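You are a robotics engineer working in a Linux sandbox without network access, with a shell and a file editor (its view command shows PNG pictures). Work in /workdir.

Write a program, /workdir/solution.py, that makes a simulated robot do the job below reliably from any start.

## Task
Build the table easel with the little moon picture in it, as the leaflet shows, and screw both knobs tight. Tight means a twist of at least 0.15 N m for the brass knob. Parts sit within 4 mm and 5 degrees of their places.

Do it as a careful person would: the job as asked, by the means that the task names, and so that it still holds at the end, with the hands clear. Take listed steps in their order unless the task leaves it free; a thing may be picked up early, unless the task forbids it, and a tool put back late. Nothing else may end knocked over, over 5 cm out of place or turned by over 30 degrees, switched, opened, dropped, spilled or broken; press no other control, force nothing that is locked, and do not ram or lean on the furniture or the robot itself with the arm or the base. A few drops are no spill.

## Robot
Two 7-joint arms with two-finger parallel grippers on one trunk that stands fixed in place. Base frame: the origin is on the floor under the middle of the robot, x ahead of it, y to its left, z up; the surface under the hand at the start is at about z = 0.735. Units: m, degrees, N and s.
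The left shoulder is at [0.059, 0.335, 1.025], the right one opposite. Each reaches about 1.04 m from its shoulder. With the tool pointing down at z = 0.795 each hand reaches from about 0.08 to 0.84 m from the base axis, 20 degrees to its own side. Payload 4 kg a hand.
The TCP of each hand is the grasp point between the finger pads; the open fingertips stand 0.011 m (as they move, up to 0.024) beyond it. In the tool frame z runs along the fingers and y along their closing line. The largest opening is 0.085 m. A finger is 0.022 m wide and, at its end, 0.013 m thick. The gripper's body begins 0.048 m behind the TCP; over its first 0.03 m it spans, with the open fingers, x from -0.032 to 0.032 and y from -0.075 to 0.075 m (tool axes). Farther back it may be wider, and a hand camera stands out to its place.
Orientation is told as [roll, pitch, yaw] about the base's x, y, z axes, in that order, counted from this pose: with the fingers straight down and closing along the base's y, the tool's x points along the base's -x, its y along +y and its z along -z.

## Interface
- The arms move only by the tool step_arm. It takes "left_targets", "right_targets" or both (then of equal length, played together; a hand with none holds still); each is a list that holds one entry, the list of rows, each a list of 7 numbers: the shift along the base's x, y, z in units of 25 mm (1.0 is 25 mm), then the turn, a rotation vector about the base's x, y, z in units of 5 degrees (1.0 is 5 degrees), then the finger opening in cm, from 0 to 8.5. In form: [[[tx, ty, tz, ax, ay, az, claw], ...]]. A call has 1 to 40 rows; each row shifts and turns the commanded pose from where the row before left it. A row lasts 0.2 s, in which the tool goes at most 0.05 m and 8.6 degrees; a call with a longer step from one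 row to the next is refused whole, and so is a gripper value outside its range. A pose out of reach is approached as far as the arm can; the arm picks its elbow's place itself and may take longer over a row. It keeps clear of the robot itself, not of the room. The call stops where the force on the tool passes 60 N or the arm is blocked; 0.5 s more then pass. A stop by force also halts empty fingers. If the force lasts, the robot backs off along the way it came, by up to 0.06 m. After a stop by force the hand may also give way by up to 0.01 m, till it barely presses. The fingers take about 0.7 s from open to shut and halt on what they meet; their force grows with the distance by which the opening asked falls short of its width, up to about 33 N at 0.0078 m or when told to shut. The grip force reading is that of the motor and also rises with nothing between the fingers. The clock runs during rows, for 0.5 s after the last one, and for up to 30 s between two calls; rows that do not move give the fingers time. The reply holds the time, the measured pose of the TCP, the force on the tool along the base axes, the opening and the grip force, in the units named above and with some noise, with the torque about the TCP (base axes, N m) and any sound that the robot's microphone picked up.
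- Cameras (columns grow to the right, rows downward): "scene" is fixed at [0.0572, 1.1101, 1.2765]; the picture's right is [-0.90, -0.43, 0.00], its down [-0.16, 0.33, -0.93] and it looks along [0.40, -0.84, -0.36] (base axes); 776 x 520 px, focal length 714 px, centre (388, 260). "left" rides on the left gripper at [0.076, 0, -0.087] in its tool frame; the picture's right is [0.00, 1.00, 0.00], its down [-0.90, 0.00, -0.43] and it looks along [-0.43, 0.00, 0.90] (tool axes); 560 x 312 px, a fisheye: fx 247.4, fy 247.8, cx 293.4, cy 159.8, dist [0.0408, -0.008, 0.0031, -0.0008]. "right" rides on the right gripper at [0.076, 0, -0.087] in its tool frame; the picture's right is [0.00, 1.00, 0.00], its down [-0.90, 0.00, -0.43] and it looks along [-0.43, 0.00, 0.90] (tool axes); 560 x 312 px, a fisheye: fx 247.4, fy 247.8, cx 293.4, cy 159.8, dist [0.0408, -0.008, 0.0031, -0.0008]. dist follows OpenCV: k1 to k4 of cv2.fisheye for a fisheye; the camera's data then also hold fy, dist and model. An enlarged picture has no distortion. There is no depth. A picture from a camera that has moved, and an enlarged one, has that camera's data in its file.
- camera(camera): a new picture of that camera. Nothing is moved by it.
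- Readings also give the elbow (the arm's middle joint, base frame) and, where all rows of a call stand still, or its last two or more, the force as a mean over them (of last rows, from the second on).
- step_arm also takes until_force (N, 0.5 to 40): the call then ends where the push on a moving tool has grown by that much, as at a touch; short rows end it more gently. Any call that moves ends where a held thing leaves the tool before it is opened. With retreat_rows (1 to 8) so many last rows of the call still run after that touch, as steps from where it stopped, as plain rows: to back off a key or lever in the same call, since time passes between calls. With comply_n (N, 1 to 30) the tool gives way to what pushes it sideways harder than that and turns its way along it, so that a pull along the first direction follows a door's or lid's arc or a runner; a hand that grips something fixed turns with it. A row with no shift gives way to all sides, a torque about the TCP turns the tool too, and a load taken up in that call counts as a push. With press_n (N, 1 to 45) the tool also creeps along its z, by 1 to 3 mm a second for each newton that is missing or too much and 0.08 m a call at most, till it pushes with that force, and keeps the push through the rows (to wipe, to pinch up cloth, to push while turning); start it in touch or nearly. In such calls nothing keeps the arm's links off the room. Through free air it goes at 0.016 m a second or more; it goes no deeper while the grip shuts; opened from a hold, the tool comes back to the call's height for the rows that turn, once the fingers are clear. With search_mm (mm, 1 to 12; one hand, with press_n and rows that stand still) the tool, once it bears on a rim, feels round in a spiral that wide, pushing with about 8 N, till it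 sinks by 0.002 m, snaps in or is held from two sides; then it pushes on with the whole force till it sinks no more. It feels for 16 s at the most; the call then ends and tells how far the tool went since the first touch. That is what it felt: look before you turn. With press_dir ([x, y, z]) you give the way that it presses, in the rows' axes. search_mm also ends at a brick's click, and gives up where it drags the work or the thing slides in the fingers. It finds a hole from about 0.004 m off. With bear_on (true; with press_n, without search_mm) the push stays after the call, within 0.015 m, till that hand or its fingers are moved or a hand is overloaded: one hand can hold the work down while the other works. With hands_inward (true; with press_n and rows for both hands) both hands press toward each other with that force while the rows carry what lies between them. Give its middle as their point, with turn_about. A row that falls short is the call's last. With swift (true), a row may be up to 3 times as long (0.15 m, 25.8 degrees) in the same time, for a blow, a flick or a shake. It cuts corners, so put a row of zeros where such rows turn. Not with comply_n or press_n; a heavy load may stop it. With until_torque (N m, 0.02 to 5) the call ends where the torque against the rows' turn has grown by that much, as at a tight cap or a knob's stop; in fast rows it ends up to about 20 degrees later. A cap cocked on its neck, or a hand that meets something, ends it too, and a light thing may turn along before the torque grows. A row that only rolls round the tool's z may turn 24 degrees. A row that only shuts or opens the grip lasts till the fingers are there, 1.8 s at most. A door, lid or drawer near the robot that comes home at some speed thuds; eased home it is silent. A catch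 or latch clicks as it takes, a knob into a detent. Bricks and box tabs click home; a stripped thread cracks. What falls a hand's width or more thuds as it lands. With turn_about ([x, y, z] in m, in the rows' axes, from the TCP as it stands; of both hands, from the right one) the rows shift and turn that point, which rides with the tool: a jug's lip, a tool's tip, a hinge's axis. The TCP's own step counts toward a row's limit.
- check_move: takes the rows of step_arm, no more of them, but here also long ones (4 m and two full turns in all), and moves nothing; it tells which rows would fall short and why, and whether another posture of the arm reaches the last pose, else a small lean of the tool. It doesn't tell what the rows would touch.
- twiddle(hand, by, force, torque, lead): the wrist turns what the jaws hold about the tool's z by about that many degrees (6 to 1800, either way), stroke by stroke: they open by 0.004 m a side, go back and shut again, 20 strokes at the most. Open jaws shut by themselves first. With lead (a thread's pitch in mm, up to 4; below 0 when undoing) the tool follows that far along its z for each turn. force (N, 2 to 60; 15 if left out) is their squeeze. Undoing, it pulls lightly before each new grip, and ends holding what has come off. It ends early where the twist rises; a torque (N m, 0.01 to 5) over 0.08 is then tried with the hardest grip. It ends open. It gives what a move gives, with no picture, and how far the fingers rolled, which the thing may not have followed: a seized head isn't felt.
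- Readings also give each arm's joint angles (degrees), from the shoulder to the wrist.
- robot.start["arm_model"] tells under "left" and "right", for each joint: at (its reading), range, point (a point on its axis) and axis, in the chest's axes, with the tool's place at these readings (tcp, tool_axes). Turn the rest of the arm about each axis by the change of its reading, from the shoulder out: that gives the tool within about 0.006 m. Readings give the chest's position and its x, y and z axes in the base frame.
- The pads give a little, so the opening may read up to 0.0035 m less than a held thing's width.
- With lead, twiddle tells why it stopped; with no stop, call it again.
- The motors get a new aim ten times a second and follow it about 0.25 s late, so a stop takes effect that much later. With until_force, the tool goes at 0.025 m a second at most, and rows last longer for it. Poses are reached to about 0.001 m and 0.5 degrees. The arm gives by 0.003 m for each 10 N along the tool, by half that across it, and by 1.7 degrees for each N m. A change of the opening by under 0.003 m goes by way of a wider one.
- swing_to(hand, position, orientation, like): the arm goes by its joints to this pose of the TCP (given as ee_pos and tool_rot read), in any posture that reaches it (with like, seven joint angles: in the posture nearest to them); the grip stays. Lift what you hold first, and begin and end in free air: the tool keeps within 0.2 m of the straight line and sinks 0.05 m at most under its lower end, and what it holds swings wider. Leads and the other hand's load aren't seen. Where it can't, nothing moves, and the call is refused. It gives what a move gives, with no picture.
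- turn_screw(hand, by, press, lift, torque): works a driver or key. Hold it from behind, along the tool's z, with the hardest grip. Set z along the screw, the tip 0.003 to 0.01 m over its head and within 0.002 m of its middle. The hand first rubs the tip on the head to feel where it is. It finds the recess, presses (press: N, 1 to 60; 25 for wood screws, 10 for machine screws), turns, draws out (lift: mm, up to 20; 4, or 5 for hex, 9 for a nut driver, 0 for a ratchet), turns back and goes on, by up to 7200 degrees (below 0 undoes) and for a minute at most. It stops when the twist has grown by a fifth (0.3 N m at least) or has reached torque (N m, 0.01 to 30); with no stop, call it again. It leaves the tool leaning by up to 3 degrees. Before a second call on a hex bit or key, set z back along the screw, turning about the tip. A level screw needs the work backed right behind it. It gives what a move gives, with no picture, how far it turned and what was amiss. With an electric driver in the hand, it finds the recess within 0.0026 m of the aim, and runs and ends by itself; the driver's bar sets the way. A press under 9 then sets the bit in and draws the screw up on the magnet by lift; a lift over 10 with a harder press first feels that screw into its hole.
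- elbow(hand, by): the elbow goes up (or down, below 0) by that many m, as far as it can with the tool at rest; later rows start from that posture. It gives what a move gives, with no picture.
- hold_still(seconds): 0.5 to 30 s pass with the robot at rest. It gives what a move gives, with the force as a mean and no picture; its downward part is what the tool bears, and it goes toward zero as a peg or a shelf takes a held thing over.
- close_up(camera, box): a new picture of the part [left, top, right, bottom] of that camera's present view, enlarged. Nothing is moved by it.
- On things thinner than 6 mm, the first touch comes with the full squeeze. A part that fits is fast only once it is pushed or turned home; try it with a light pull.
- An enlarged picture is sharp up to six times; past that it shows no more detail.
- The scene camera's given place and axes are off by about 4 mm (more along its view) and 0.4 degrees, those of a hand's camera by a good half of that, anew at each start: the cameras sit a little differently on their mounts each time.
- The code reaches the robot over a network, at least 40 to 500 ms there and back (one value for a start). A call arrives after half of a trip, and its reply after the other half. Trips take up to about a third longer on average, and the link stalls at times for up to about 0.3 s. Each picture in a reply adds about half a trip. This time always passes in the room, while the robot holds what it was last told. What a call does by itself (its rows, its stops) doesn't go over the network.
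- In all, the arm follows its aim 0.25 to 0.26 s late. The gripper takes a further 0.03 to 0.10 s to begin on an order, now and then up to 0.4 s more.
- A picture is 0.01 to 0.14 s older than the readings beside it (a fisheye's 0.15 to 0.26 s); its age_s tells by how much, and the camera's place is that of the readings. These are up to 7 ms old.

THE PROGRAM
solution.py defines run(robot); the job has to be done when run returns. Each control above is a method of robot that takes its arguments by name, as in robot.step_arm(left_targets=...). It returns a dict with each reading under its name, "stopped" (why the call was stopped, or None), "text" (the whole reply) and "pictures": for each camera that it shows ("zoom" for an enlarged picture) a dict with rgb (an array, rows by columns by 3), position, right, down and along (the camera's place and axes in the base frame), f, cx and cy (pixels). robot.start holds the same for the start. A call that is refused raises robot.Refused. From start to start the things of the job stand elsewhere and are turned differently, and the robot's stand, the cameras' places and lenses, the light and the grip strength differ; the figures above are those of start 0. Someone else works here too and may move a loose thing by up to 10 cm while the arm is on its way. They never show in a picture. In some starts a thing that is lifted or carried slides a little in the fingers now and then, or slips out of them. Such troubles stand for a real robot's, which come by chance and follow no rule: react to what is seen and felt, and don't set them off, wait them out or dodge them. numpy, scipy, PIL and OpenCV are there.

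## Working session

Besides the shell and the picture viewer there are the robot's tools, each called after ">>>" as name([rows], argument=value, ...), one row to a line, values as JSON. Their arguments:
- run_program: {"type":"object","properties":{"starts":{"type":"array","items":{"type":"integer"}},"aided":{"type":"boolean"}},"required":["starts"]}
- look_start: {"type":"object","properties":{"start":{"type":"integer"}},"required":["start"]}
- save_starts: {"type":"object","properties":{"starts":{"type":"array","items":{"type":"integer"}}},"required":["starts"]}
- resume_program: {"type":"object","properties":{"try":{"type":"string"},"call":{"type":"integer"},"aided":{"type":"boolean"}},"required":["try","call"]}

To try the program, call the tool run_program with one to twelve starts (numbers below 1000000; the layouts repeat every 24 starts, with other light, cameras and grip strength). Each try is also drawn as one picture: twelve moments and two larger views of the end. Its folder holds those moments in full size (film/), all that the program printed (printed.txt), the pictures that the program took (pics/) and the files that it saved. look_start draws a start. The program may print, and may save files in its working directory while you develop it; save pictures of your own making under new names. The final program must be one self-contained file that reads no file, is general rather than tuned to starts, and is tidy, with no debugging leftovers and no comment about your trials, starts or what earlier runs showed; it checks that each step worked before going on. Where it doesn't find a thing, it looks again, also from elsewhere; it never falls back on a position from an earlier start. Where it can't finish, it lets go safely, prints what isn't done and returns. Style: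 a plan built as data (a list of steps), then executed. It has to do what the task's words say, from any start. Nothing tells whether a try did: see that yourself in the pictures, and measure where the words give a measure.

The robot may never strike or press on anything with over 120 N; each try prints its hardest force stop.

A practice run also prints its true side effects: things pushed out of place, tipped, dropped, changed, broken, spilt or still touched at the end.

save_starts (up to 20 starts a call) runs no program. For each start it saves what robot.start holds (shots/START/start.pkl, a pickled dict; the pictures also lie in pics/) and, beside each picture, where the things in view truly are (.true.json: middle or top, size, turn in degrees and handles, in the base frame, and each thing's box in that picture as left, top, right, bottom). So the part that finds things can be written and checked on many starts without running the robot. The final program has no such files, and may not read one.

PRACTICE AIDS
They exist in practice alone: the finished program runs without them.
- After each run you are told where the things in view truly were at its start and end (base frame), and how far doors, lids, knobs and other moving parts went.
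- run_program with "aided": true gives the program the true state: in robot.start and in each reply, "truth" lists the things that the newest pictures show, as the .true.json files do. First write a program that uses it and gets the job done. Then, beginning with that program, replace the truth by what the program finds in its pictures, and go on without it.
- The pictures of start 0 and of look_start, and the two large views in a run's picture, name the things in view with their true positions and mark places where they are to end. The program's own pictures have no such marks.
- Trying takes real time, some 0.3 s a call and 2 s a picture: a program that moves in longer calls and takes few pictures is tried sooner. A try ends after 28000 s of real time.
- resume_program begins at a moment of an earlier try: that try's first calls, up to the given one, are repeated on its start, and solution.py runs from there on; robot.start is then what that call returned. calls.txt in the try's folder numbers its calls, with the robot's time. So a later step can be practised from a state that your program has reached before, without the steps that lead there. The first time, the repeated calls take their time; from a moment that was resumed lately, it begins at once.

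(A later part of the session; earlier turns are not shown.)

```bash
cd /workdir/dev; export OMP_NUM_THREADS=1; cat > p6.py <<'E'
from u4 import *
C=pickle.load(open('/tmp/pic_cases.pkl','rb'))
def overhang(pose,view,show=False):
    side=np.sign(apply(inverse(pose),view.pose[:3,3])[0])
    reach=np.arange(-15,15,0.25)
    lines=apply(pose,np.array([[(side*(75+r),y,110) for r in reach] for y in (-2,0,2)])*MM)
    light=view.sample(view.project(lines)).mean((0,2))
    if show: print(np.round(light[40:80:2]).astype(int))
    dim=light<0.93*np.median(light[:16])
    return side*reach[dim.argmax()] if dim.any() else None
for c in C:
    f=c['f']; k=[p[0] for p in f['parts']].index('picture'); pose=f['parts'][k][1]
    if c['kind']!='hand': continue
    v=mkview(c['D'][0])
    err=lambda p:((apply(p,PICTURE.middle)-c['truth']['centre'])@p[:3,:3]*1e3)[0]
    side=np.sign(apply(inverse(pose),v.pose[:3,3])[0])
    o=overhang(pose,v,0); print(c['r'],len(c['ns']),'side',side,'fit err %.1f'%(side*err(pose)),'after %.1f'%(side*(err(pose)+o)),'eye',np.round(apply(inverse(pose),v.pose[:3,3])*1e3),end=' '); overhang(pose@shift(-err(pose)*MM),v,1)
E
python3 p6.py
```

```text
025_start28 2 side -1.0 fit err -0.1 after 0.2 eye [ -47. -266.   96.] [200 199 199 199 195 196 199 202 205 199 185 164 140 128 123 123 124 125 126 127]
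025_start28 3 side 1.0 fit err 0.5 after 0.2 eye [ 76.  -1. 198.] [253 253 253 253 253 253 253 253 253 253 232 184  90  72  71  70  70  72  74  85]
026_start32 2 side -1.0 fit err 0.0 after -0.2 eye [-75.   2. 201.] [255 255 255 255 255 255 255 255 254 250 191 147 146 145 145 145 145 145 145 146]
026_start32 3 side -1.0 fit err -0.2 after -0.5 eye [-75.   2. 201.] [254 254 254 254 254 254 254 254 253 210  72  65  64  65  67  70  74 138 146 148]
028_start24 2 side 1.0 fit err 0.6 after 0.6 eye [ 76.   0. 200.] [255 255 255 255 255 255 255 255 255 255 255 218 103  89  80  75  72  70  67  66]
028_start24 3 side 1.0 fit err -0.2 after -0.2 eye [ 76.   1. 200.] [255 255 255 255 255 255 255 255 255 250 145 102  95  90  86  83  82  80  95 106]
028_start25 2 side -1.0 fit err 0.5 after -1.5 eye [-76.   1. 205.] [237 237 237 236 236 236 234 217 177 144 136 146 145 141 140 141 142 143 144 144]
028_start25 3 side -1.0 fit err 0.2 after -2.1 eye [-75.   2. 206.] [247 247 247 247 248 239 211 161 145 105  61  60  60  60  62  63  66  67  90 137]
028_start26 2 side -1.0 fit err 0.4 after 0.2 eye [-79.  -0. 200.] [231 231 231 231 231 231 231 231 230 230 212 148 128 127 141 143 143 143 144 145]
028_start26 3 side -1.0 fit err -4.3 after -0.8 eye [-81.  -0. 201.] [247 247 246 246 246 246 246 246 230 173 131 127  90  54  55  55  55  56  57  58]
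028_start29 2 side 1.0 fit err -0.8 after -0.8 eye [ 50.   0. 217.] [255 255 255 255 255 255 255 255 240 193 184 183 183 183 182 182 183 182 182 183]
028_start29 3 side 1.0 fit err -0.6 after -0.8 eye [ 48.  -0. 219.] [250 250 250 249 250 250 250 250 243 195 175 174 173 173 173 173 173 173 174 173]
028_start30 2 side 1.0 fit err -0.5 after -0.5 eye [ 78.  -1. 204.] [239 240 240 240 240 240 240 239 237 206 184 179 174 162 162 164 165 153 141 146]
028_start30 3 side 1.0 fit err -0.5 after 0.0 eye [ 79.  -1. 203.] [254 254 254 254 254 254 254 254 254 251 209 195 189 176  82  69  70  70  71  72]
028_start32 2 side -1.0 fit err 1.6 after 1.6 eye [-78.   2. 197.] [255 255 255 255 255 255 255 254 255 255 255 255 253 204 154 155 154 155 155 155]
028_start32 3 side -1.0 fit err -0.3 after -0.5 eye [-74.   2. 200.] [252 252 252 252 252 252 252 252 250 214  75  69  68  67  68  68  68  69  70  71]
028_start36 2 side 1.0 fit err 0.9 after 0.9 eye [ 77.   1. 196.] [227 226 226 226 226 226 226 226 226 226 226 226 183 167 173 181 180 170 155 158]
028_start36 3 side 1.0 fit err 0.6 after 0.6 eye [ 77.   0. 197.] [255 255 255 255 255 255 255 255 255 255 255 240 199 181  94  94  94  93  94  95]
028_start37 2 side -1.0 fit err -0.7 after -1.0 eye [-77.   1. 198.] [252 252 253 252 252 252 252 251 234 157 141 136 149 147 147 148 149 149 150 150]
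028_start37 3 side -1.0 fit err -0.6 after -0.8 eye [-77.   1. 197.] [243 243 243 243 243 243 243 241 219 148 133 126  70  68  67  67  70  71  67 124]
028_start41 2 side -1.0 fit err 0.0 after -0.2 eye [-75.   1. 200.] [248 248 248 247 248 248 249 250 250 249 177 113 114 117 121 121 120 119 117 117]
028_start41 3 side -1.0 fit err -0.3 after -0.3 eye [-75.   1. 199.] [254 255 255 255 255 255 255 255 255 249  97  69  64  63  64  66  70  83 121 113]
028_start51 2 side -1.0 fit err -0.6 after -0.8 eye [-94.  -3. 199.] [255 255 255 255 255 255 255 255 240 209 179 176 174 172 171 171 169 168 168 165]
028_start51 3 side -1.0 fit err -0.5 after -0.7 eye [-95.  -3. 199.] [248 248 248 248 248 248 248 247 240 210 168 156 154 153 153 153 151 149 149 149]
```

```bash
cd /workdir; python3 - <<'E'
import sys; sys.path.insert(0,'dev')
from sub import sub
sub('src/25_vision.py','''def table_grid(area, cell, height):''','''def overhang(pose, view):
    """How far along its x a picture really is from a pose, going by where its white top ends under the camera."""
    side, beyond = np.sign(apply(inverse(pose), view.pose[:3, 3])[0]), np.arange(-15, 15, 0.25)
    lines = apply(pose, np.array([[(side * (75 + x), y, 110) for x in beyond] for y in (-2, 0, 2)]) * MM)
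    light = view.sample(view.project(lines)).mean((0, 2))
    dim = light < 0.9 * np.median(light[:16])
    return side * beyond[dim.argmax()] * MM if dim.any() else 0.0


def table_grid(area, cell, height):''')
sub('src/70_mounting.py','''        if part.shape is KNOB:
            part.local = before
''','''        if part.shape is PICTURE:
            part.local = part.local @ shift(overhang(part.pose, views[0]))
            seen = work.refit(part, views, IN_HAND, arm.pose, windows=FINE[1:])
        if part.shape is KNOB:
            part.local = before
''')
sub('src/70_mounting.py','''    pose = best_fit(part.shape, [target, part.pose], views, work.screens(part), 1.0,
                    spread=(2, 2, 3, tilt, tilt, tilt), pivot=target @ frame(part.shape.middle), windows=MEDIUM)
    return pose is not None and part.shape.near(pose, target, 3.5 * MM, 4)
''','''    play = 5 if part.shape is PICTURE else 0
    guesses = [target @ shift(x * MM) for x in sorted({0, play, -play}, key=abs)] + [part.pose]
    middle = target @ frame(part.shape.middle)
    pose = best_fit(part.shape, guesses, views, work.screens(part), 1.0, spread=(2 + play, 2, 3, tilt, tilt, tilt),
                    pivot=middle, windows=MEDIUM)
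    return (pose is not None and part.shape.near(pose, target, 3.5 * MM, 4)
            and not (play and abs(apply(inverse(middle) @ pose, part.shape.middle)[0]) > 2.5 * MM))
''')
E
grep -n "==\|!!" runs/028_start28/trace.txt | cut -c1-200 | head -30; dev/tr.sh 028_start28 190 262 220
```

```text
1:== 0 find the table call 0 cpu1
16:== 1 find the parts call 14 cpu7
59:== 3 put in the first mast call 46 cpu23
115:== 4 put in the second mast call 83 cpu26
137:!! TROUBLE the mast slipped out of the fingers mount/pick_up/pick_up/drive/order
147:== 4 put in the second mast call 101 cpu27
219:== 5 slide the ledge down the masts call 151 cpu33
240:!! TROUBLE the ledge slipped out of the fingers mount/carry_out/go/travel/drive/order
250:== 5 slide the ledge down the masts call 168 cpu34
357:!! TROUBLE the ledge does not go in mount/carry_out
367:== 5 slide the ledge down the masts call 256 cpu53
370:!! TROUBLE CRASH Traceback (most recent call last):
190 t350.1 R n12 p[583.1 -74.7 997.9] r[10.1 -0.2 179.1] F[-0.1 -0.3 -1.0] T[-0.01 0.01 -0.02] w4.9   <go/tr>
191 t352.9 L n9 p[564.8 139.9 965.9] r[63.4 -4.1 -175.3] F[-0.7 0.1 0.4] T[0.01 -0.01 0.01] w85.0   <aim/tr>
   refit base 0.89 (582.2 -88.2 735.1 | -0.0 0.0 -1.1) moved (-0.4 -1.0 0.0 | 0.0 0.0 -0.0) [0.11 0.84]
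   refit ledge 0.89 (583.9 -55.4 958.6 | -9.8 0.3 -0.9) moved (-0.2 -0.3 1.4 | 0.3 0.1 0.0) [0.85 0.86]
194 t354.6 R n2 p[581.8 -74.6 996.7] r[10.1 -0.2 179.1] F[0.2 0.4 0.0] T[0.02 0.0 -0.02] w4.9   <line_up/settle>
195 t355.6 R n2 p[581.5 -75.9 995.7] r[10.3 0.5 179.1] F[-0.2 -0.1 0.0] T[0.0 0.0 0.0] w4.9   <line_up/settle>
196 t356.9 R n3 p[581.7 -80.2 978.0] r[10.3 0.5 179.1] F[0.2 0.1 -1.3] T[-0.03 0.01 0.01] w4.9   <line_up/settle>
199 t366.5 L n40 p[408.3 -16.4 1037.3] r[14.6 -52.2 -36.0] F[-0.1 0.5 0.0] T[0.02 -0.04 0.0] w85.0   <aim/tr>
200 t367.6 L n2 p[406.6 -16.4 995.8] r[14.5 -52.1 -35.8] F[-0.9 -0.4 -0.1] T[-0.05 -0.03 -0.03] w85.0   <aim/tr>
   refit base 0.83 (582.4 -86.8 735.1 | -0.0 0.0 -1.1) moved (0.1 1.4 0.0 | -0.0 0.0 0.0) [0.91 0.71 0.57]
   refit ledge 0.84 (583.0 -60.9 938.6 | -9.9 -0.4 -1.2) moved (0.1 -0.2 -0.2 | 0.0 -0.0 -0.3) [0.81 0.68 0.09]
202 t369.1 R n2 p[581.6 -77.9 978.6] r[10.6 0.1 179.1] F[0.6 0.3 -1.3] T[-0.03 0.03 -0.01] w4.9   <line_up/settle>
203 t371.2 {until_force: 4}  R n7 p[581.7 -83.3 948.1] r[10.6 0.0 179.1] F[-0.1 -0.4 -0.5] T[0.0 0.0 -0.01] w4.9   <push_home/feel>
204 t373.5 {until_force: 2.5}  R n16 p[582.1 -84.3 944.4] r[10.5 0.3 179.1] F[0.4 0.9 0.5] T[0.0 -0.02 -0.01] w5.3 STOP[row 8 (right hand): touch]  <push_home/feel>
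205 t376.4 {press_n: 3 press_dir: [-0.003 -0.174 -0.985]}  R n11 p[582.0 -84.8 944.0] r[10.3 0.3 179.2] F[0.0 0.6 2.1] T[0.11 -0.11 0.0] w5.3   <ease_in/press>
206 t379.2 {press_n: 3 press_dir: [-0.003 -0.174 -0.985]}  R n11 p[581.9 -84.8 944.1] r[10.3 0.3 179.2] F[0.1 0.5 2.5] T[0.05 -0.14 0.02] w5.3   <ease_in/press>
207 t382.1 {press_n: 3 press_dir: [-0.003 -0.174 -0.985]}  R n11 p[581.7 -84.6 944.1] r[10.3 0.3 179.2] F[0.3 -1.1 1.7] T[0.08 -0.15 0.0] w5.3   <ease_in/press>
208 t383.5 R n4 p[582.5 -80.5 977.5] r[10.5 0.1 179.2] F[0.6 0.4 0.2] T[-0.02 0.02 0.01] w5.3   <carry_out/settle>
209 t384.6 R n2 p[582.0 -79.2 977.7] r[10.5 0.1 179.2] F[1.0 0.5 -1.2] T[0.01 0.02 0.01] w5.1   <carry_out/settle>
210 t385.8 R n3 p[581.9 -74.9 996.1] r[10.5 0.1 179.2] F[0.8 -0.4 -0.5] T[-0.02 0.01 0.01] w5.1   <carry_out/settle>
211 t395.0 L n40 p[532.7 88.9 1122.5] r[44.8 -19.6 -143.0] F[-0.8 -0.4 0.0] T[0.0 -0.04 0.04] w85.0   <aim/tr>
212 t398.6 L n15 p[569.0 116.5 1004.4] r[-28.1 -48.6 -49.6] F[0.3 0.5 -0.3] T[-0.01 -0.01 0.01] w85.0   <aim/tr>
   refit base 0.87 (583.4 -88.8 735.1 | -0.0 0.0 -0.9) moved (1.1 -2.0 0.0 | -0.0 0.0 0.2) [0.1 0.78]
   refit ledge 0.86 (583.1 -55.7 957.1 | -9.7 -0.4 -0.8) moved (0.0 0.1 0.8 | 0.4 -0.4 0.2) [0.83 0.81]
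215 t400.3 R n2 p[583.8 -76.5 996.0] r[10.9 -0.6 179.2] F[0.7 0.8 -0.9] T[-0.02 0.01 -0.03] w5.1   <line_up/settle>
216 t401.6 R n3 p[582.7 -78.7 978.1] r[10.8 -0.6 179.2] F[-0.3 0.2 -0.7] T[0.02 -0.01 -0.06] w5.1   <line_up/settle>
217 t402.6 R n2 p[582.7 -78.6 978.1] r[10.8 -0.6 179.2] F[-0.2 0.2 0.0] T[0.02 -0.01 0.05] w5.1   <line_up/settle>
218 t403.7 R n2 p[583.0 -78.7 976.9] r[10.9 -0.6 179.2] F[0.1 1.3 -0.3] T[-0.01 0.02 0.0] w5.1   <line_up/settle>
219 t404.7 R n2 p[582.7 -78.8 978.0] r[10.8 -0.6 179.2] F[0.1 -0.1 -1.5] T[0.01 -0.01 0.0] w5.1   <line_up/settle>
222 t414.3 L n40 p[442.7 10.0 1124.1] r[-46.7 -11.0 48.3] F[-0.8 -0.2 -0.2] T[0.02 -0.07 0.02] w85.0   <aim/tr>
223 t418.2 L n16 p[406.7 -20.5 998.1] r[15.3 -52.2 -36.6] F[-0.2 -0.4 0.1] T[-0.03 -0.03 -0.01] w85.0   <aim/tr>
   refit base 0.82 (583.4 -87.3 735.1 | -0.0 0.0 -1.6) moved (-0.0 1.5 0.0 | -0.0 0.0 -0.7) [0.69 0.68 0.55]
   refit ledge 0.89 (583.8 -59.5 938.6 | -10.0 0.3 -0.9) moved (0.5 0.4 -0.2 | 0.1 0.0 -0.1) [0.79 0.86 0.09]
225 t419.7 R n2 p[582.6 -79.1 978.1] r[10.8 -0.4 178.4] F[-0.8 -0.1 -0.2] T[0.04 0.02 0.0] w5.1   <line_up/settle>
226 t421.7 {until_force: 4}  R n7 p[582.7 -85.1 946.8] r[10.8 -0.4 178.3] F[0.9 -0.1 0.0] T[0.0 -0.01 -0.01] w5.1   <push_home/feel>
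227 t423.6 {until_force: 2.5}  R n15 p[583.0 -84.6 945.5] r[10.7 -0.3 178.3] F[-1.5 -0.2 0.9] T[-0.01 -0.02 0.02] w5.0 STOP[row 6 (right hand): touch]  <push_home/feel>
228 t426.4 {press_n: 3 press_dir: [-0.003 -0.174 -0.985]}  R n11 p[582.5 -85.1 945.0] r[10.6 -0.1 178.4] F[0.6 -0.5 2.8] T[0.07 -0.13 0.04] w5.0   <ease_in/press>
229 t429.3 {press_n: 3 press_dir: [-0.003 -0.174 -0.985]}  R n11 p[582.5 -84.9 945.0] r[10.6 -0.2 178.4] F[-0.1 0.1 2.3] T[0.12 -0.13 0.0] w5.0   <ease_in/press>
230 t432.1 {press_n: 3 press_dir: [-0.003 -0.174 -0.985]}  R n11 p[582.9 -85.1 945.0] r[10.6 -0.1 178.4] F[0.0 0.0 1.7] T[0.11 -0.1 0.03] w5.0   <ease_in/press>
231 t433.6 R n4 p[581.8 -78.3 976.7] r[10.7 -0.3 178.4] F[-0.8 1.0 -0.4] T[-0.03 0.03 0.02] w4.7   <carry_out/settle>
232 t434.6 R n2 p[583.2 -79.2 977.6] r[10.7 -0.3 178.4] F[0.8 0.0 -0.4] T[-0.01 0.0 0.01] w4.7   <carry_out/settle>
233 t436.0 R n3 p[582.8 -76.0 995.8] r[10.9 -0.7 178.4] F[-0.9 0.1 -0.5] T[-0.02 0.01 -0.01] w4.7   <carry_out/settle>
234 t445.1 L n40 p[537.0 84.7 1125.6] r[45.1 -19.5 -142.9] F[-0.6 0.8 -0.8] T[0.0 0.0 -0.01] w85.0   <aim/tr>
235 t448.8 L n15 p[574.0 113.5 1005.9] r[-27.9 -48.9 -49.7] F[0.3 0.4 -0.8] T[0.0 -0.02 0.01] w85.0   <aim/tr>
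   refit base 0.86 (583.1 -88.9 735.1 | -0.0 0.0 -1.0) moved (-0.2 -1.5 0.0 | -0.0 -0.0 0.6) [0.19 0.78]
   refit ledge 0.87 (583.9 -57.0 956.5 | -10.0 0.3 -1.5) moved (-0.1 -0.4 -0.1 | 0.0 -0.1 0.2) [0.78 0.84]
238 t450.4 R n2 p[582.3 -77.5 995.6] r[10.9 -0.7 178.9] F[-0.6 -0.2 -1.3] T[0.0 0.03 0.02] w4.7   <line_up/settle>
239 t451.7 R n3 p[581.9 -80.1 977.9] r[10.8 -0.4 178.9] F[0.2 -0.8 -0.2] T[-0.02 0.01 0.0] w4.7   <line_up/settle>
242 t461.2 L n40 p[443.2 11.6 1125.0] r[-46.6 -11.1 48.5] F[-0.1 -0.3 0.8] T[0.0 -0.01 -0.02] w85.0   <aim/tr>
243 t465.0 L n16 p[407.3 -17.1 997.6] r[14.8 -52.3 -36.1] F[0.9 -0.3 -0.1] T[0.01 -0.01 0.0] w85.0   <aim/tr>
   refit base 0.84 (583.4 -87.5 735.2 | -0.0 0.0 -1.2) moved (0.2 1.4 0.0 | -0.0 -0.0 -0.3) [0.57 0.68 0.63]
   refit ledge 0.88 (582.7 -60.9 938.6 | -10.0 -0.1 -1.1) moved (-0.3 0.1 -0.1 | -0.0 -0.1 -0.2) [0.81 0.82 0.1]
245 t466.5 R n2 p[581.9 -78.6 977.4] r[10.8 -0.4 178.9] F[0.2 0.4 -1.0] T[-0.02 0.02 0.01] w4.7   <line_up/settle>
246 t467.6 R n2 p[582.7 -78.4 978.3] r[10.8 -0.4 178.9] F[-0.1 -0.4 0.9] T[-0.02 0.0 0.0] w4.7   <line_up/settle>
247 t469.6 {until_force: 4}  R n7 p[582.8 -84.7 946.6] r[10.8 -0.4 178.8] F[0.1 0.1 -0.8] T[0.01 -0.02 0.02] w4.7   <push_home/feel>
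248 t471.6 {until_force: 2.5}  R n15 p[583.4 -85.1 945.4] r[10.8 -0.4 178.8] F[0.1 0.5 0.5] T[0.0 -0.02 0.02] w5.4 STOP[row 7 (right hand): touch]  <push_home/feel>
249 t474.5 {press_n: 3 press_dir: [-0.003 -0.174 -0.985]}  R n11 p[583.8 -84.7 945.0] r[10.6 -0.4 178.9] F[-0.4 0.5 2.0] T[0.11 -0.03 -0.02] w5.4   <ease_in/press>
250 t477.3 {press_n: 3 press_dir: [-0.003 -0.174 -0.985]}  R n11 p[583.9 -84.7 945.0] r[10.7 -0.4 178.9] F[0.0 2.0 3.4] T[0.11 -0.01 0.02] w5.4   <ease_in/press>
251 t480.2 {press_n: 3 press_dir: [-0.003 -0.174 -0.985]}  R n11 p[583.5 -85.0 944.9] r[10.9 -0.3 178.8] F[-0.4 0.7 1.7] T[0.06 -0.14 0.02] w5.4   <ease_in/press>
252 t481.6 R n4 p[583.4 -79.1 978.3] r[11.0 -0.8 178.8] F[0.3 0.2 -1.0] T[0.0 0.0 -0.02] w4.9   <carry_out/settle>
253 t482.7 R n2 p[583.4 -79.2 978.4] r[11.0 -0.8 178.8] F[0.2 -1.1 -0.3] T[-0.01 -0.01 0.01] w4.9   <carry_out/settle>
254 t483.7 R n2 p[583.4 -79.2 978.3] r[11.0 -0.8 178.8] F[0.1 -0.5 -1.0] T[-0.01 -0.03 -0.03] w4.9   <carry_out/settle>
255 t484.8 R n2 p[583.4 -79.2 978.3] r[11.0 -0.8 178.8] F[0.9 -0.5 -0.8] T[0.0 0.01 0.01] w4.9   <carry_out/settle>
256 t486.0 R n3 p[584.1 -75.2 996.2] r[11.0 -0.8 178.8] F[0.6 0.6 0.2] T[-0.02 -0.03 0.01] w4.9   <carry_out/settle>
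!! TROUBLE the ledge does not go in mount/carry_out
      base (583.4 -87.5 735.2 | -0.0 0.0 -1.2)  
      picture (758.4 87.5 743.0 | -0.0 -0.0 -102.3)  
      picture holder (759.0 87.2 735.0 | -0.0 0.0 -103.0)  
      ledge (584.9 -56.2 956.9 | -10.2 0.3 -1.2)  
      top bar (568.5 -417.6 735.0 | -0.0 0.0 37.6)  
      mast (533.2 -92.7 750.3 | -10.7 0.0 -1.2) placed 
      mast (633.2 -94.8 750.2 | -0.0 -10.7 -91.2) placed 
      knob (641.5 191.2 735.0 | -0.0 -0.0 2.7)  
      knob (740.7 227.4 735.0 | 0.0 0.0 0.8)  
== 5 slide the ledge down the masts call 256 cpu53
257 t493.4 L n33 p[496.0 331.6 1068.9] r[8.9 19.9 -177.4] F[-0.1 -1.0 0.6] T[-0.03 -0.01 -0.01] w85.0   <park/tr>
!! TROUBLE CRASH Traceback (most recent call last):
  File "solution.py" line 2328 in action
    try: return step.action(work *a)
                ~~~~~~~~~~~^^^^^^^^^^
  File "solution.py" line 2111 in mount
    review(work)
    ~~~~~~^^^^^^
  File "solution.py" line 1780 in review
    put_back(work arm)
    ~~~~~~~~^^^^^^^^^^^
  File "solution.py" line 1568 in put_back
    for site in itertools.chain([stance] * free itertools.islice(free_sites(work part stance ALL_ROUND) 240)):
                                ~~~~~~~~~^~~~~~
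TypeError: cant multiply sequence by non-int of type numpy.bool
 cant multiply sequence by non-int of type numpy.bool mount/review/put_back
      base (583.4 -87.5 735.2 | -0.0 0.0 -1.2)  
      picture (758.4 87.5 743.0 | -0.0 -0.0 -102.3)  
      picture holder (759.0 87.2 735.0 | -0.0 0.0 -103.0)  
      ledge (584.8 -56.2 956.9 | -10.2 0.3 -1.2)  
      top bar (568.5 -417.6 735.0 | -0.0 0.0 37.6)  
      mast (533.2 -92.7 750.3 | -10.7 0.0 -1.2) placed 
      mast (633.2 -94.8 750.2 | -0.0 -10.7 -91.2) placed 
      knob (641.5 191.2 735.0 | -0.0 -0.0 2.7)  
      knob (740.7 227.4 735.0 | 0.0 0.0 0.8)  
END t 493.4 calls 258 cpu 53.361323764
```

```bash
cd /workdir/dev; export OMP_NUM_THREADS=1; python3 - <<'E'
from rl import *
r='028_start28'
T=records(r,'truth'); D=views(r)
for n,t in T:
    if n in (192,193,197,198,201,220,221,224,240,241,244):
        print(n,D[n]['arm'],[(x['name'][6:],x['centre'],x['yaw'],x['tilt']) for x in t if x['name'] in('easel base','easel mast','easel ledge')])
w=checkpoint(r,256)
print([ (p.shape.name,np.round(apply(p.pose,(p.shape.boxes.corners().reshape(-1,3).max(0)+p.shape.boxes.corners().reshape(-1,3).min(0))/2)*1e3,1)) for p in w.parts if p.shape in (BASE,MAST,LEDGE)])
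for a in w.arms: print(a.name,a.mount[:3]*1e3,np.degrees(a.mount[3:]))
E
python3 show.py 028_start28 197 198 201 221
```

```text
192 left [('base', [0.583, -0.07, 0.761], -1.0, 0), ('mast', [0.533, -0.075, 0.839], -91.0, 10), ('mast', [0.633, -0.076, 0.839], 179.0, 11), ('ledge', [0.584, -0.061, 0.968], -1.0, 10)]
193 right [('base', [0.583, -0.07, 0.761], -1.0, 0), ('mast', [0.533, -0.075, 0.839], -91.0, 10), ('mast', [0.633, -0.076, 0.839], 179.0, 11), ('ledge', [0.583, -0.061, 0.968], -1.0, 10)]
197 right [('base', [0.583, -0.07, 0.761], -1.0, 0), ('mast', [0.533, -0.075, 0.839], -91.0, 10), ('mast', [0.633, -0.076, 0.839], 179.0, 11), ('ledge', [0.582, -0.067, 0.948], -1.0, 11)]
198 left [('base', [0.583, -0.07, 0.761], -1.0, 0), ('mast', [0.533, -0.075, 0.839], -91.0, 10), ('mast', [0.633, -0.076, 0.839], 179.0, 11), ('ledge', [0.582, -0.067, 0.948], -1.0, 11)]
201 left [('base', [0.583, -0.07, 0.761], -1.0, 0), ('mast', [0.533, -0.075, 0.839], -91.0, 10), ('mast', [0.633, -0.076, 0.839], 179.0, 11), ('ledge', [0.582, -0.067, 0.948], -1.0, 11)]
220 right [('base', [0.583, -0.07, 0.761], -1.0, 0), ('mast', [0.533, -0.075, 0.839], -91.0, 11), ('mast', [0.633, -0.076, 0.839], 179.0, 11), ('ledge', [0.583, -0.065, 0.948], -1.0, 10)]
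221 left [('base', [0.583, -0.07, 0.761], -1.0, 0), ('mast', [0.533, -0.075, 0.839], -91.0, 11), ('mast', [0.633, -0.076, 0.839], 179.0, 11), ('ledge', [0.583, -0.065, 0.947], -1.0, 10)]
224 left [('base', [0.583, -0.07, 0.761], -1.0, 0), ('mast', [0.533, -0.075, 0.839], -91.0, 11), ('mast', [0.633, -0.076, 0.839], 179.0, 11), ('ledge', [0.583, -0.065, 0.947], -1.0, 10)]
240 right [('base', [0.583, -0.07, 0.761], -1.0, 0), ('mast', [0.533, -0.075, 0.839], -91.0, 11), ('mast', [0.633, -0.076, 0.839], 179.0, 11), ('ledge', [0.582, -0.066, 0.948], -1.0, 10)]
241 left [('base', [0.583, -0.07, 0.761], -1.0, 0), ('mast', [0.533, -0.075, 0.839], -91.0, 11), ('mast', [0.633, -0.076, 0.839], 179.0, 11), ('ledge', [0.582, -0.066, 0.947], -1.0, 10)]
244 left [('base', [0.583, -0.07, 0.761], -1.0, 0), ('mast', [0.533, -0.075, 0.839], -91.0, 11), ('mast', [0.633, -0.076, 0.839], 179.0, 11), ('ledge', [0.582, -0.067, 0.947], -1.0, 10)]
[('base', array([583.7, -71.5, 761.4])), ('ledge', array([584.8, -62. , 967.1])), ('mast', array([533.6, -76. , 838.7])), ('mast', array([633.6, -78.2, 838.7]))]
left [-0.837 -1.137  1.123] [-0.15  -0.104 -0.069]
right [-1.363 -2.069  6.501] [0.292 0.115 0.032]
197 right (560, 560, 3) px/mm 1.2  base 0.92 pict 0.19 ledg 0.82
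198 left (560, 560, 3) px/mm 1.5  base 0.68 ledg 0.68 top  0.69 mast 0.70 mast 0.82
201 left (560, 560, 3) px/mm 1.7  base 0.55 pict 0.68 pict 0.45 ledg 0.09 top  0.40 mast 0.70 mast 0.55
221 left (560, 560, 3) px/mm 1.5  base 0.64 ledg 0.86 top  0.51 mast 0.77 mast 0.72
```

View /tmp/m.png

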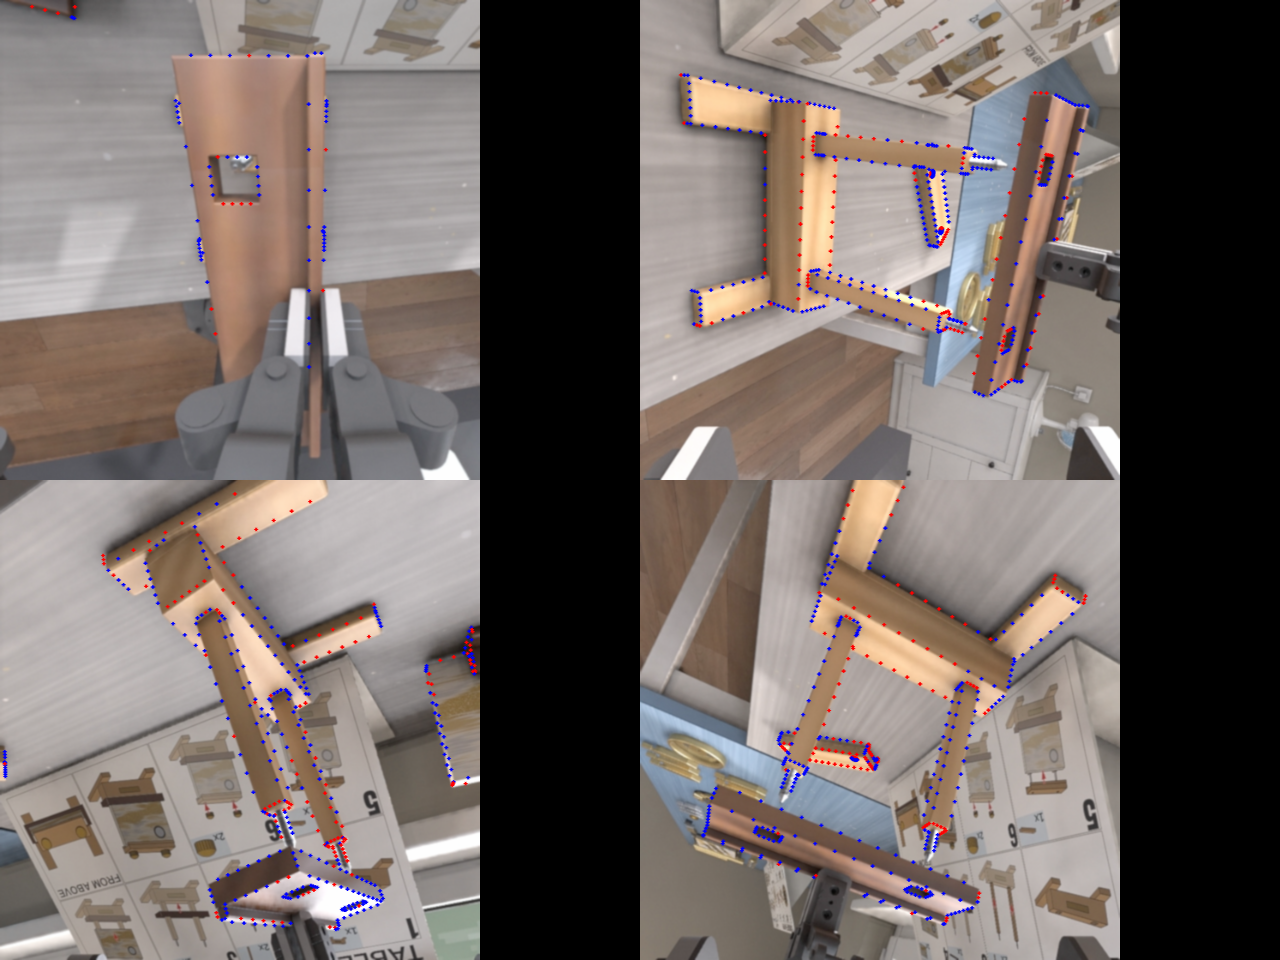

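```bash
cd /workdir/dev; export OMP_NUM_THREADS=1; python3 - <<'E'
from u4 import *
r='028_start28'
D=views(r); P=poses(r)
for n in sorted(D)[:60:3]+[197,198,201]:
    d=D[n]
    if d['arm'] not in P[n][0]: continue
    a=P[n][0][d['arm']][0]
    print(n,d['arm'],fmt(inverse(a@HAND_CAMERA)@d['given']),'f%.0f'%d['focal'],d['centre'],cv2.imdecode(d['jpg'],1).shape)
E
sed -n 1,60p /workdir/runs/028_start28/trace.txt | grep -v "^[0-9]" | head -20; grep -n "HAND_CAMERA\|mount" ../src/30_arms.py
```

```text
5 left (-0.3 0.1 -0.7 | 0.1 -0.0 0.1) f350 [280.3 396.1] (560, 560, 3)
10 right (0.1 0.8 0.3 | 0.1 0.0 0.0) f350 [280.3 396.1] (560, 560, 3)
16 left (0.7 0.3 -1.0 | 0.1 0.0 0.1) f350 [280.3 396.1] (560, 560, 3)
23 right (0.5 0.3 0.3 | 0.0 0.0 0.1) f350 [280.3 396.1] (560, 560, 3)
32 left (-0.8 -0.1 -0.9 | 0.1 0.0 0.1) f615 [280.6 367.6] (560, 560, 3)
43 right (-0.3 0.6 0.3 | -0.1 0.0 0.1) f578 [285.2 446.3] (560, 560, 3)
48 right (0.3 0.1 0.7 | 0.0 0.1 0.2) f350 [280.3 396.1] (560, 560, 3)
57 left (0.2 0.2 -0.7 | 0.0 -0.0 0.1) f402 [281.2 297.6] (560, 560, 3)
69 left (-0.4 -0.8 -0.5 | 0.1 0.1 0.0) f406 [279.1 297.8] (560, 560, 3)
82 right (0.0 0.4 0.0 | 0.2 0.1 0.1) f654 [212.2 487.1] (560, 560, 3)
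88 right (0.3 -0.0 0.8 | -0.1 0.1 0.1) f350 [280.3 396.1] (560, 560, 3)
99 left (-0.2 1.2 -0.5 | 0.0 -0.1 0.1) f407 [280.1 285.9] (560, 560, 3)
107 left (0.1 0.1 -1.0 | -0.0 0.1 0.1) f641 [280.5 469.6] (560, 560, 3)
118 left (-0.4 0.9 -0.6 | 0.1 -0.1 0.0) f637 [256.  477.5] (560, 560, 3)
133 right (0.8 0.4 0.1 | 0.1 0.1 0.0) f540 [297.8 419.7] (560, 560, 3)
139 right (0.6 0.4 0.1 | 0.1 0.1 0.0) f611 [263.4 435.3] (560, 560, 3)
151 left (-0.4 0.9 0.9 | -0.0 -0.1 -0.1) f403 [208.3 341. ] (560, 560, 3)
158 right (0.7 0.4 0.5 | 0.1 0.0 0.1) f632 [277.4 470.8] (560, 560, 3)
171 left (0.4 -0.1 -0.8 | 0.0 0.1 0.1) f350 [280.3 396.1] (560, 560, 3)
176 right (-0.4 -0.0 0.2 | -0.1 -0.1 -0.0) f766 [335.7 561.6] (560, 560, 3)
197 right (0.5 0.2 0.5 | 0.0 0.1 0.1) f373 [364.5 290.8] (560, 560, 3)
198 left (1.4 0.5 -0.7 | -0.0 0.0 0.1) f554 [298.3 407.2] (560, 560, 3)
201 left (0.3 1.3 0.5 | -0.0 -0.1 -0.1) f589 [330.3 456.2] (560, 560, 3)
== 0 find the table call 0 cpu1
== 1 find the parts call 14 cpu7
   refit picture holder 0.76 (759.0 87.2 735.0 | -0.0 0.0 -103.0) moved (0.1 0.6 -0.0 | -0.0 0.0 -0.6) [0.38, 0.91, 0.75, 0.0]
      base (582.1 -84.5 735.1 | 0.0 0.0 -1.0)  
      picture (758.4 87.5 743.0 | -0.0 -0.0 -102.3)  
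      picture holder (759.0 87.2 735.0 | -0.0 0.0 -103.0)  
      ledge (559.6 -181.2 735.0 | 0.0 0.0 -6.0)  
      top bar (568.5 -417.6 735.0 | -0.0 0.0 37.6)  
      mast (502.4 24.1 742.0 | 172.5 90.0 180.0)  
      mast (490.4 93.7 742.0 | 176.6 90.0 173.3)  
      knob (641.5 191.2 735.0 | -0.0 -0.0 2.7)  
      knob (740.7 227.4 735.0 | 0.0 0.0 0.8)  
== 3 put in the first mast call 46 cpu23
4:HAND_CAMERA = frame((0.076, 0, -0.087), np.array([Y, unit(np.array([-0.9026, 0, -0.4306])),
43:    return frame(target + away * sight[:3, 2] - axes @ HAND_CAMERA[:3, 3], axes)
86:        self.claw, self.mount, self.park, self.posture, self.stance = OPEN, np.zeros(6), None, EASY_POSTURE, 0.0
```

```bash
cd /workdir/dev; export OMP_NUM_THREADS=1; sed -n 75,135p ../src/30_arms.py; python3 - <<'E'
from lib import *
from rl import fmt
for s in range(6):
    st=pickle.load(open(f'/workdir/shots/{s}/start.pkl','rb'))
    for h in('left','right'):
        a=Arm(h,st); p=st['pictures'][h]
        g=frame(p['position'],np.array([p['right'],p['down'],p['along']]).T)
        print(s,h,fmt(inverse(a.pose@HAND_CAMERA)@g),p['position'],p['along'])
E
ls ../runs/028_start28 | grep -v pkl; sed -n 190,202p ../runs/028_start28/calls.txt | cut -c1-300; ls ../runs/028_start28/pics | head
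```

```text
        model = start['arm_model'][name]
        chest = frame(start['chest position'], np.array(start['chest axes']).T)
        self.zero = np.array(model['at'])
        self.limits = np.array(model['range']) + (2, -2)
        self.points = apply(chest, model['point'])
        self.axes = unit(np.array(model['axis']) @ chest[:3, :3].T)
        self.tool = chest @ frame(model['tcp'], Rotation.from_matrix(np.array(model['tool_axes']).T).as_matrix())
        self.screws = np.zeros((7, 4, 4))
        self.screws[:, :3, :3] = cross(np.eye(3), self.axes[:, None])
        self.screws[:, :3, 3] = cross(self.points, self.axes)
        self.shoulder = self.points[1]
        self.claw, self.mount, self.park, self.posture, self.stance = OPEN, np.zeros(6), None, EASY_POSTURE, 0.0
        self.read(start)
        self.aim, self.samples = self.pose, 1

    def read(self, reply):
        axes = Rotation.from_euler('xyz', reply[f'{self.name}_tool_rot'], degrees=True).as_matrix()
        self.pose = frame(reply[f'{self.name}_ee_pos'], axes) @ DOWN
        self.joints = np.array(reply[f'{self.name}_joint angles'], float)
        self.width = reply[f'{self.name}_gripper_width']
        self.force = np.array(reply[f'{self.name}_ft_force'], float)
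        self.torque = np.array(reply[f'{self.name}_wrist_torque'], float)

    @property
    def wrist(self):
        """The angle of the last joint, counted about the tool's z."""
        return self.joints[6] * np.sign(self.axes[6] @ self.tool[:3, 2])

    def arrived(self, aim):
        """Keep track of the commanded pose, around which the tool comes to rest a little at random."""
        load = self.force @ self.pose[:3, :3] * (np.linalg.norm(self.force) > 2.5)
        unloaded = self.pose @ shift(*-GIVE * load)
        if aim is None or distance(aim, unloaded) > 3 * MM or angle_between(aim, unloaded) > 1.5:
            self.aim, self.samples = unloaded, 1
        else:
            self.samples = min(self.samples + 1, 4)
            turn = rotation_vector(unloaded @ inverse(aim)) * (angle_between(aim, self.aim) > 0.01)
            self.aim = frame(aim[:3, 3] + (unloaded - aim)[:3, 3] / self.samples,
                             rodrigues(turn / self.samples) @ aim[:3, :3])

    def forward(self, joints):
        """The tool's pose, and each joint's axis and place."""
        angles = np.radians(joints - self.zero)[:, None, None]
        turns = np.eye(4) + np.sin(angles) * self.screws + (1 - np.cos(angles)) * (self.screws @ self.screws)
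        chain = np.array(list(itertools.accumulate(turns, np.matmul)))
        axes, points = ((chain[:, :3, :3] @ part[..., None])[..., 0] for part in (self.axes, self.points))
        return chain[-1] @ self.tool, axes, points + chain[:, :3, 3]

    def step(self, joints, goal, spare=0.0):
        """The least change of the joints that takes the tool to a pose nearby, plus a swing of the elbow."""
        for share in (0.5, 1.0, 1.0):
            pose, axes, points = self.forward(joints)
            error = np.r_[goal[:3, 3] - pose[:3, 3], cv2.Rodrigues(goal[:3, :3] @ pose[:3, :3].T)[0].ravel()]
            jacobian = np.hstack([cross(axes, pose[:3, 3] - points), axes]).T
            joints = joints + spare + np.degrees(np.linalg.solve(jacobian @ jacobian.T + 1e-4 * np.eye(6),
                                                                 error * share) @ jacobian)
            spare = 0.0
        return joints

    def droop(self, joints):
        """How far the elbow is turned from its highest place about the line from shoulder to wrist."""
0 left (-0.2 0.4 -0.8 | -0.0 -0.0 0.0) [0.393 0.273 1.147] [ 0.431 -0.    -0.903]
0 right (0.3 -0.2 0.4 | -0.0 -0.0 0.0) [ 0.457 -0.107  1.09 ] [ 0.431 -0.    -0.902]
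1 left (0.3 0.4 -0.6 | 0.0 0.0 0.0) [0.425 0.211 1.088] [ 0.43   0.001 -0.903]
1 right (0.1 0.1 0.4 | 0.1 0.0 0.1) [ 0.444 -0.161  1.119] [ 0.43   0.001 -0.903]
2 left (-0.6 1.1 -0.9 | 0.0 0.1 -0.0) [0.464 0.281 1.088] [ 0.43   0.001 -0.903]
2 right (0.1 -0.4 0.3 | 0.0 0.0 0.0) [ 0.356 -0.157  1.18 ] [ 0.43   0.001 -0.903]
3 left (-0.6 1.0 -0.4 | -0.0 -0.0 -0.1) [0.405 0.253 1.094] [ 0.431 -0.    -0.902]
3 right (0.2 0.1 0.1 | -0.0 -0.0 -0.1) [ 0.361 -0.144  1.139] [ 0.432  0.001 -0.902]
4 left (0.3 0.6 -0.9 | 0.0 -0.1 0.0) [0.371 0.107 1.177] [ 0.43  -0.001 -0.903]
4 right (0.0 0.6 0.3 | 0.0 -0.0 0.1) [ 0.418 -0.228  1.118] [ 0.432 -0.001 -0.902]
5 left (0.3 1.0 -0.2 | 0.1 -0.0 0.0) [0.493 0.421 1.098] [ 0.431 -0.001 -0.902]
5 right (-0.6 0.1 0.1 | 0.0 -0.1 -0.1) [ 0.297 -0.051  1.157] [ 0.432 -0.002 -0.902]
calls.txt
film
film.png
pics
printed.txt
solution.py
trace.txt
190 350.1 s step_arm
191 352.9 s step_arm
192 353.0 s close_up
193 353.2 s close_up
194 354.6 s step_arm
195 355.6 s step_arm
196 356.9 s step_arm
197 357.0 s close_up
198 357.2 s close_up
199 366.5 s step_arm
200 367.6 s step_arm
201 367.8 s close_up
202 369.1 s step_arm
000_left.json
000_left.png
000_right.json
000_right.png
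000_scene.json
000_scene.png
006_zoom.json
006_zoom.png
007_zoom.json
007_zoom.png
```

```bash
cd /workdir; grep -E "^(191|192|193|196|197|198) " runs/028_start28/trace.txt | cut -c1-200; cat runs/028_start28/pics/006_zoom.json; echo; grep -l "close_up" runs/00[2-7]*/printed.txt; grep -h -m3 -i "keys\|zoom" runs/00[2-4]*/printed.txt | cut -c1-600 | head
```

```text
191 t352.9 step_arm   L n9 p[564.8, 139.9, 965.9] r[63.4, -4.1, -175.3] F[-0.7, 0.1, 0.4] T[0.01, -0.01, 0.01] w85.0   <line_up/watch/aim/travel/drive>
192 t352.9 close_up {'camera': 'left', 'box': [180, 25, 409, 206]}    <mount/carry_out/line_up/watch/_pic/picture>
193 t352.9 close_up {'camera': 'right', 'box': [167, 4, 333, 304]}    <action/mount/carry_out/line_up/_pic/picture>
196 t356.9 step_arm   R n3 p[581.7, -80.2, 978.0] r[10.3, 0.5, 179.1] F[0.2, 0.1, -1.3] T[-0.03, 0.01, 0.01] w4.9   <mount/carry_out/line_up/settle/drive>
197 t356.9 close_up {'camera': 'right', 'box': [166, 5, 334, 305]}    <action/mount/carry_out/line_up/_pic/picture>
198 t356.9 close_up {'camera': 'left', 'box': [180, 26, 394, 200]}    <mount/carry_out/line_up/watch/_pic/picture>
{"position": [0.5501, 0.2205, 1.1869], "right": [-1.0, 0.0005, -0.0004], "down": [0.0003, 0.9716, 0.2369], "along": [0.0004, 0.2369, -0.9716], "f": 350.5, "cx": 280.8, "cy": 396.6, "age_s": 0.232}
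runs/005_start0/printed.txt
dict_keys(['stopped', 'text', 'clock', 'left_ee_pos', 'left_tool_rot', 'left_ft_force', 'left_wrist_torque', 'left_gripper_width', 'left_grip_force', 'left_joint angles', 'left_elbow', 'right_ee_pos', 'right_tool_rot', 'right_ft_force', 'right_wrist_torque', 'right_gripper_width', 'right_grip_force', 'right_joint angles', 'right_elbow', 'chest position', 'chest axes', 'truth', 'pictures', 'arm_model'])
dict_keys(['stopped', 'text', 'clock', 'left_ee_pos', 'left_tool_rot', 'left_ft_force', 'left_wrist_torque', 'left_gripper_width', 'left_grip_force', 'left_joint angles', 'left_elbow', 'right_ee_pos', 'right_tool_rot', 'right_ft_force', 'right_wrist_torque', 'right_gripper_width', 'right_grip_force', 'right_joint angles', 'right_elbow', "right joints allow a turn about the tool's z of", 'chest position', 'chest axes', 'truth', 'pictures'])
taken dict_keys(['stopped', 'text', 'taken', 'truth', 'pictures'])
```

```bash
cd /workdir/dev; export OMP_NUM_THREADS=1; cat > c1.py <<'E'
from u4 import *
out=[]
for r in sorted(os.listdir('/workdir/runs')):
    if not r.startswith('028'): continue
    D=views(r); ns=sorted(D); P=poses(r)
    for i,n in enumerate(ns):
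        if 'watch' not in P[n][1]: continue
        m=next((k for k in ns[i+1:i+5] if D[k]['arm']==D[n]['arm']),None)
        if m is None or distance(D[n]['given'],D[m]['given'])>4*MM or 'watch' not in P[m][1] or 'line_up' not in P[m][1]: continue
        a,b=mkview(D[n]),mkview(D[m]); base=a.parts[0][1]
        # image shift between the two, on the base's edges, against what the given poses predict
        p=fit(BASE,base,[b],Boxes(),(3,3,3,.02,.02,1),windows=FINE); q=fit(BASE,p,[a],Boxes(),(3,3,3,.02,.02,1),windows=FINE[1:]); p=fit(BASE,p,[b],Boxes(),(3,3,3,.02,.02,1),windows=FINE[1:])
        d=(apply(inverse(b.pose),apply(q,BASE.middle))-apply(inverse(b.pose),apply(p,BASE.middle)))*1e3
        out.append(np.r_[d[:2],distance(D[n]['given'],D[m]['given'])*1e3,angle_between(D[n]['given'],D[m]['given'])])
out=np.array(out); print(len(out)); print(np.sqrt((out**2).mean(0))); print(np.percentile(np.abs(out),[50,90,100],axis=0))
E
python3 c1.py
```

```text
75
[0.296 0.246 0.336 0.098]
[[0.198 0.159 0.245 0.051]
 [0.493 0.391 0.49  0.078]
 [0.674 0.778 1.044 0.518]]
```

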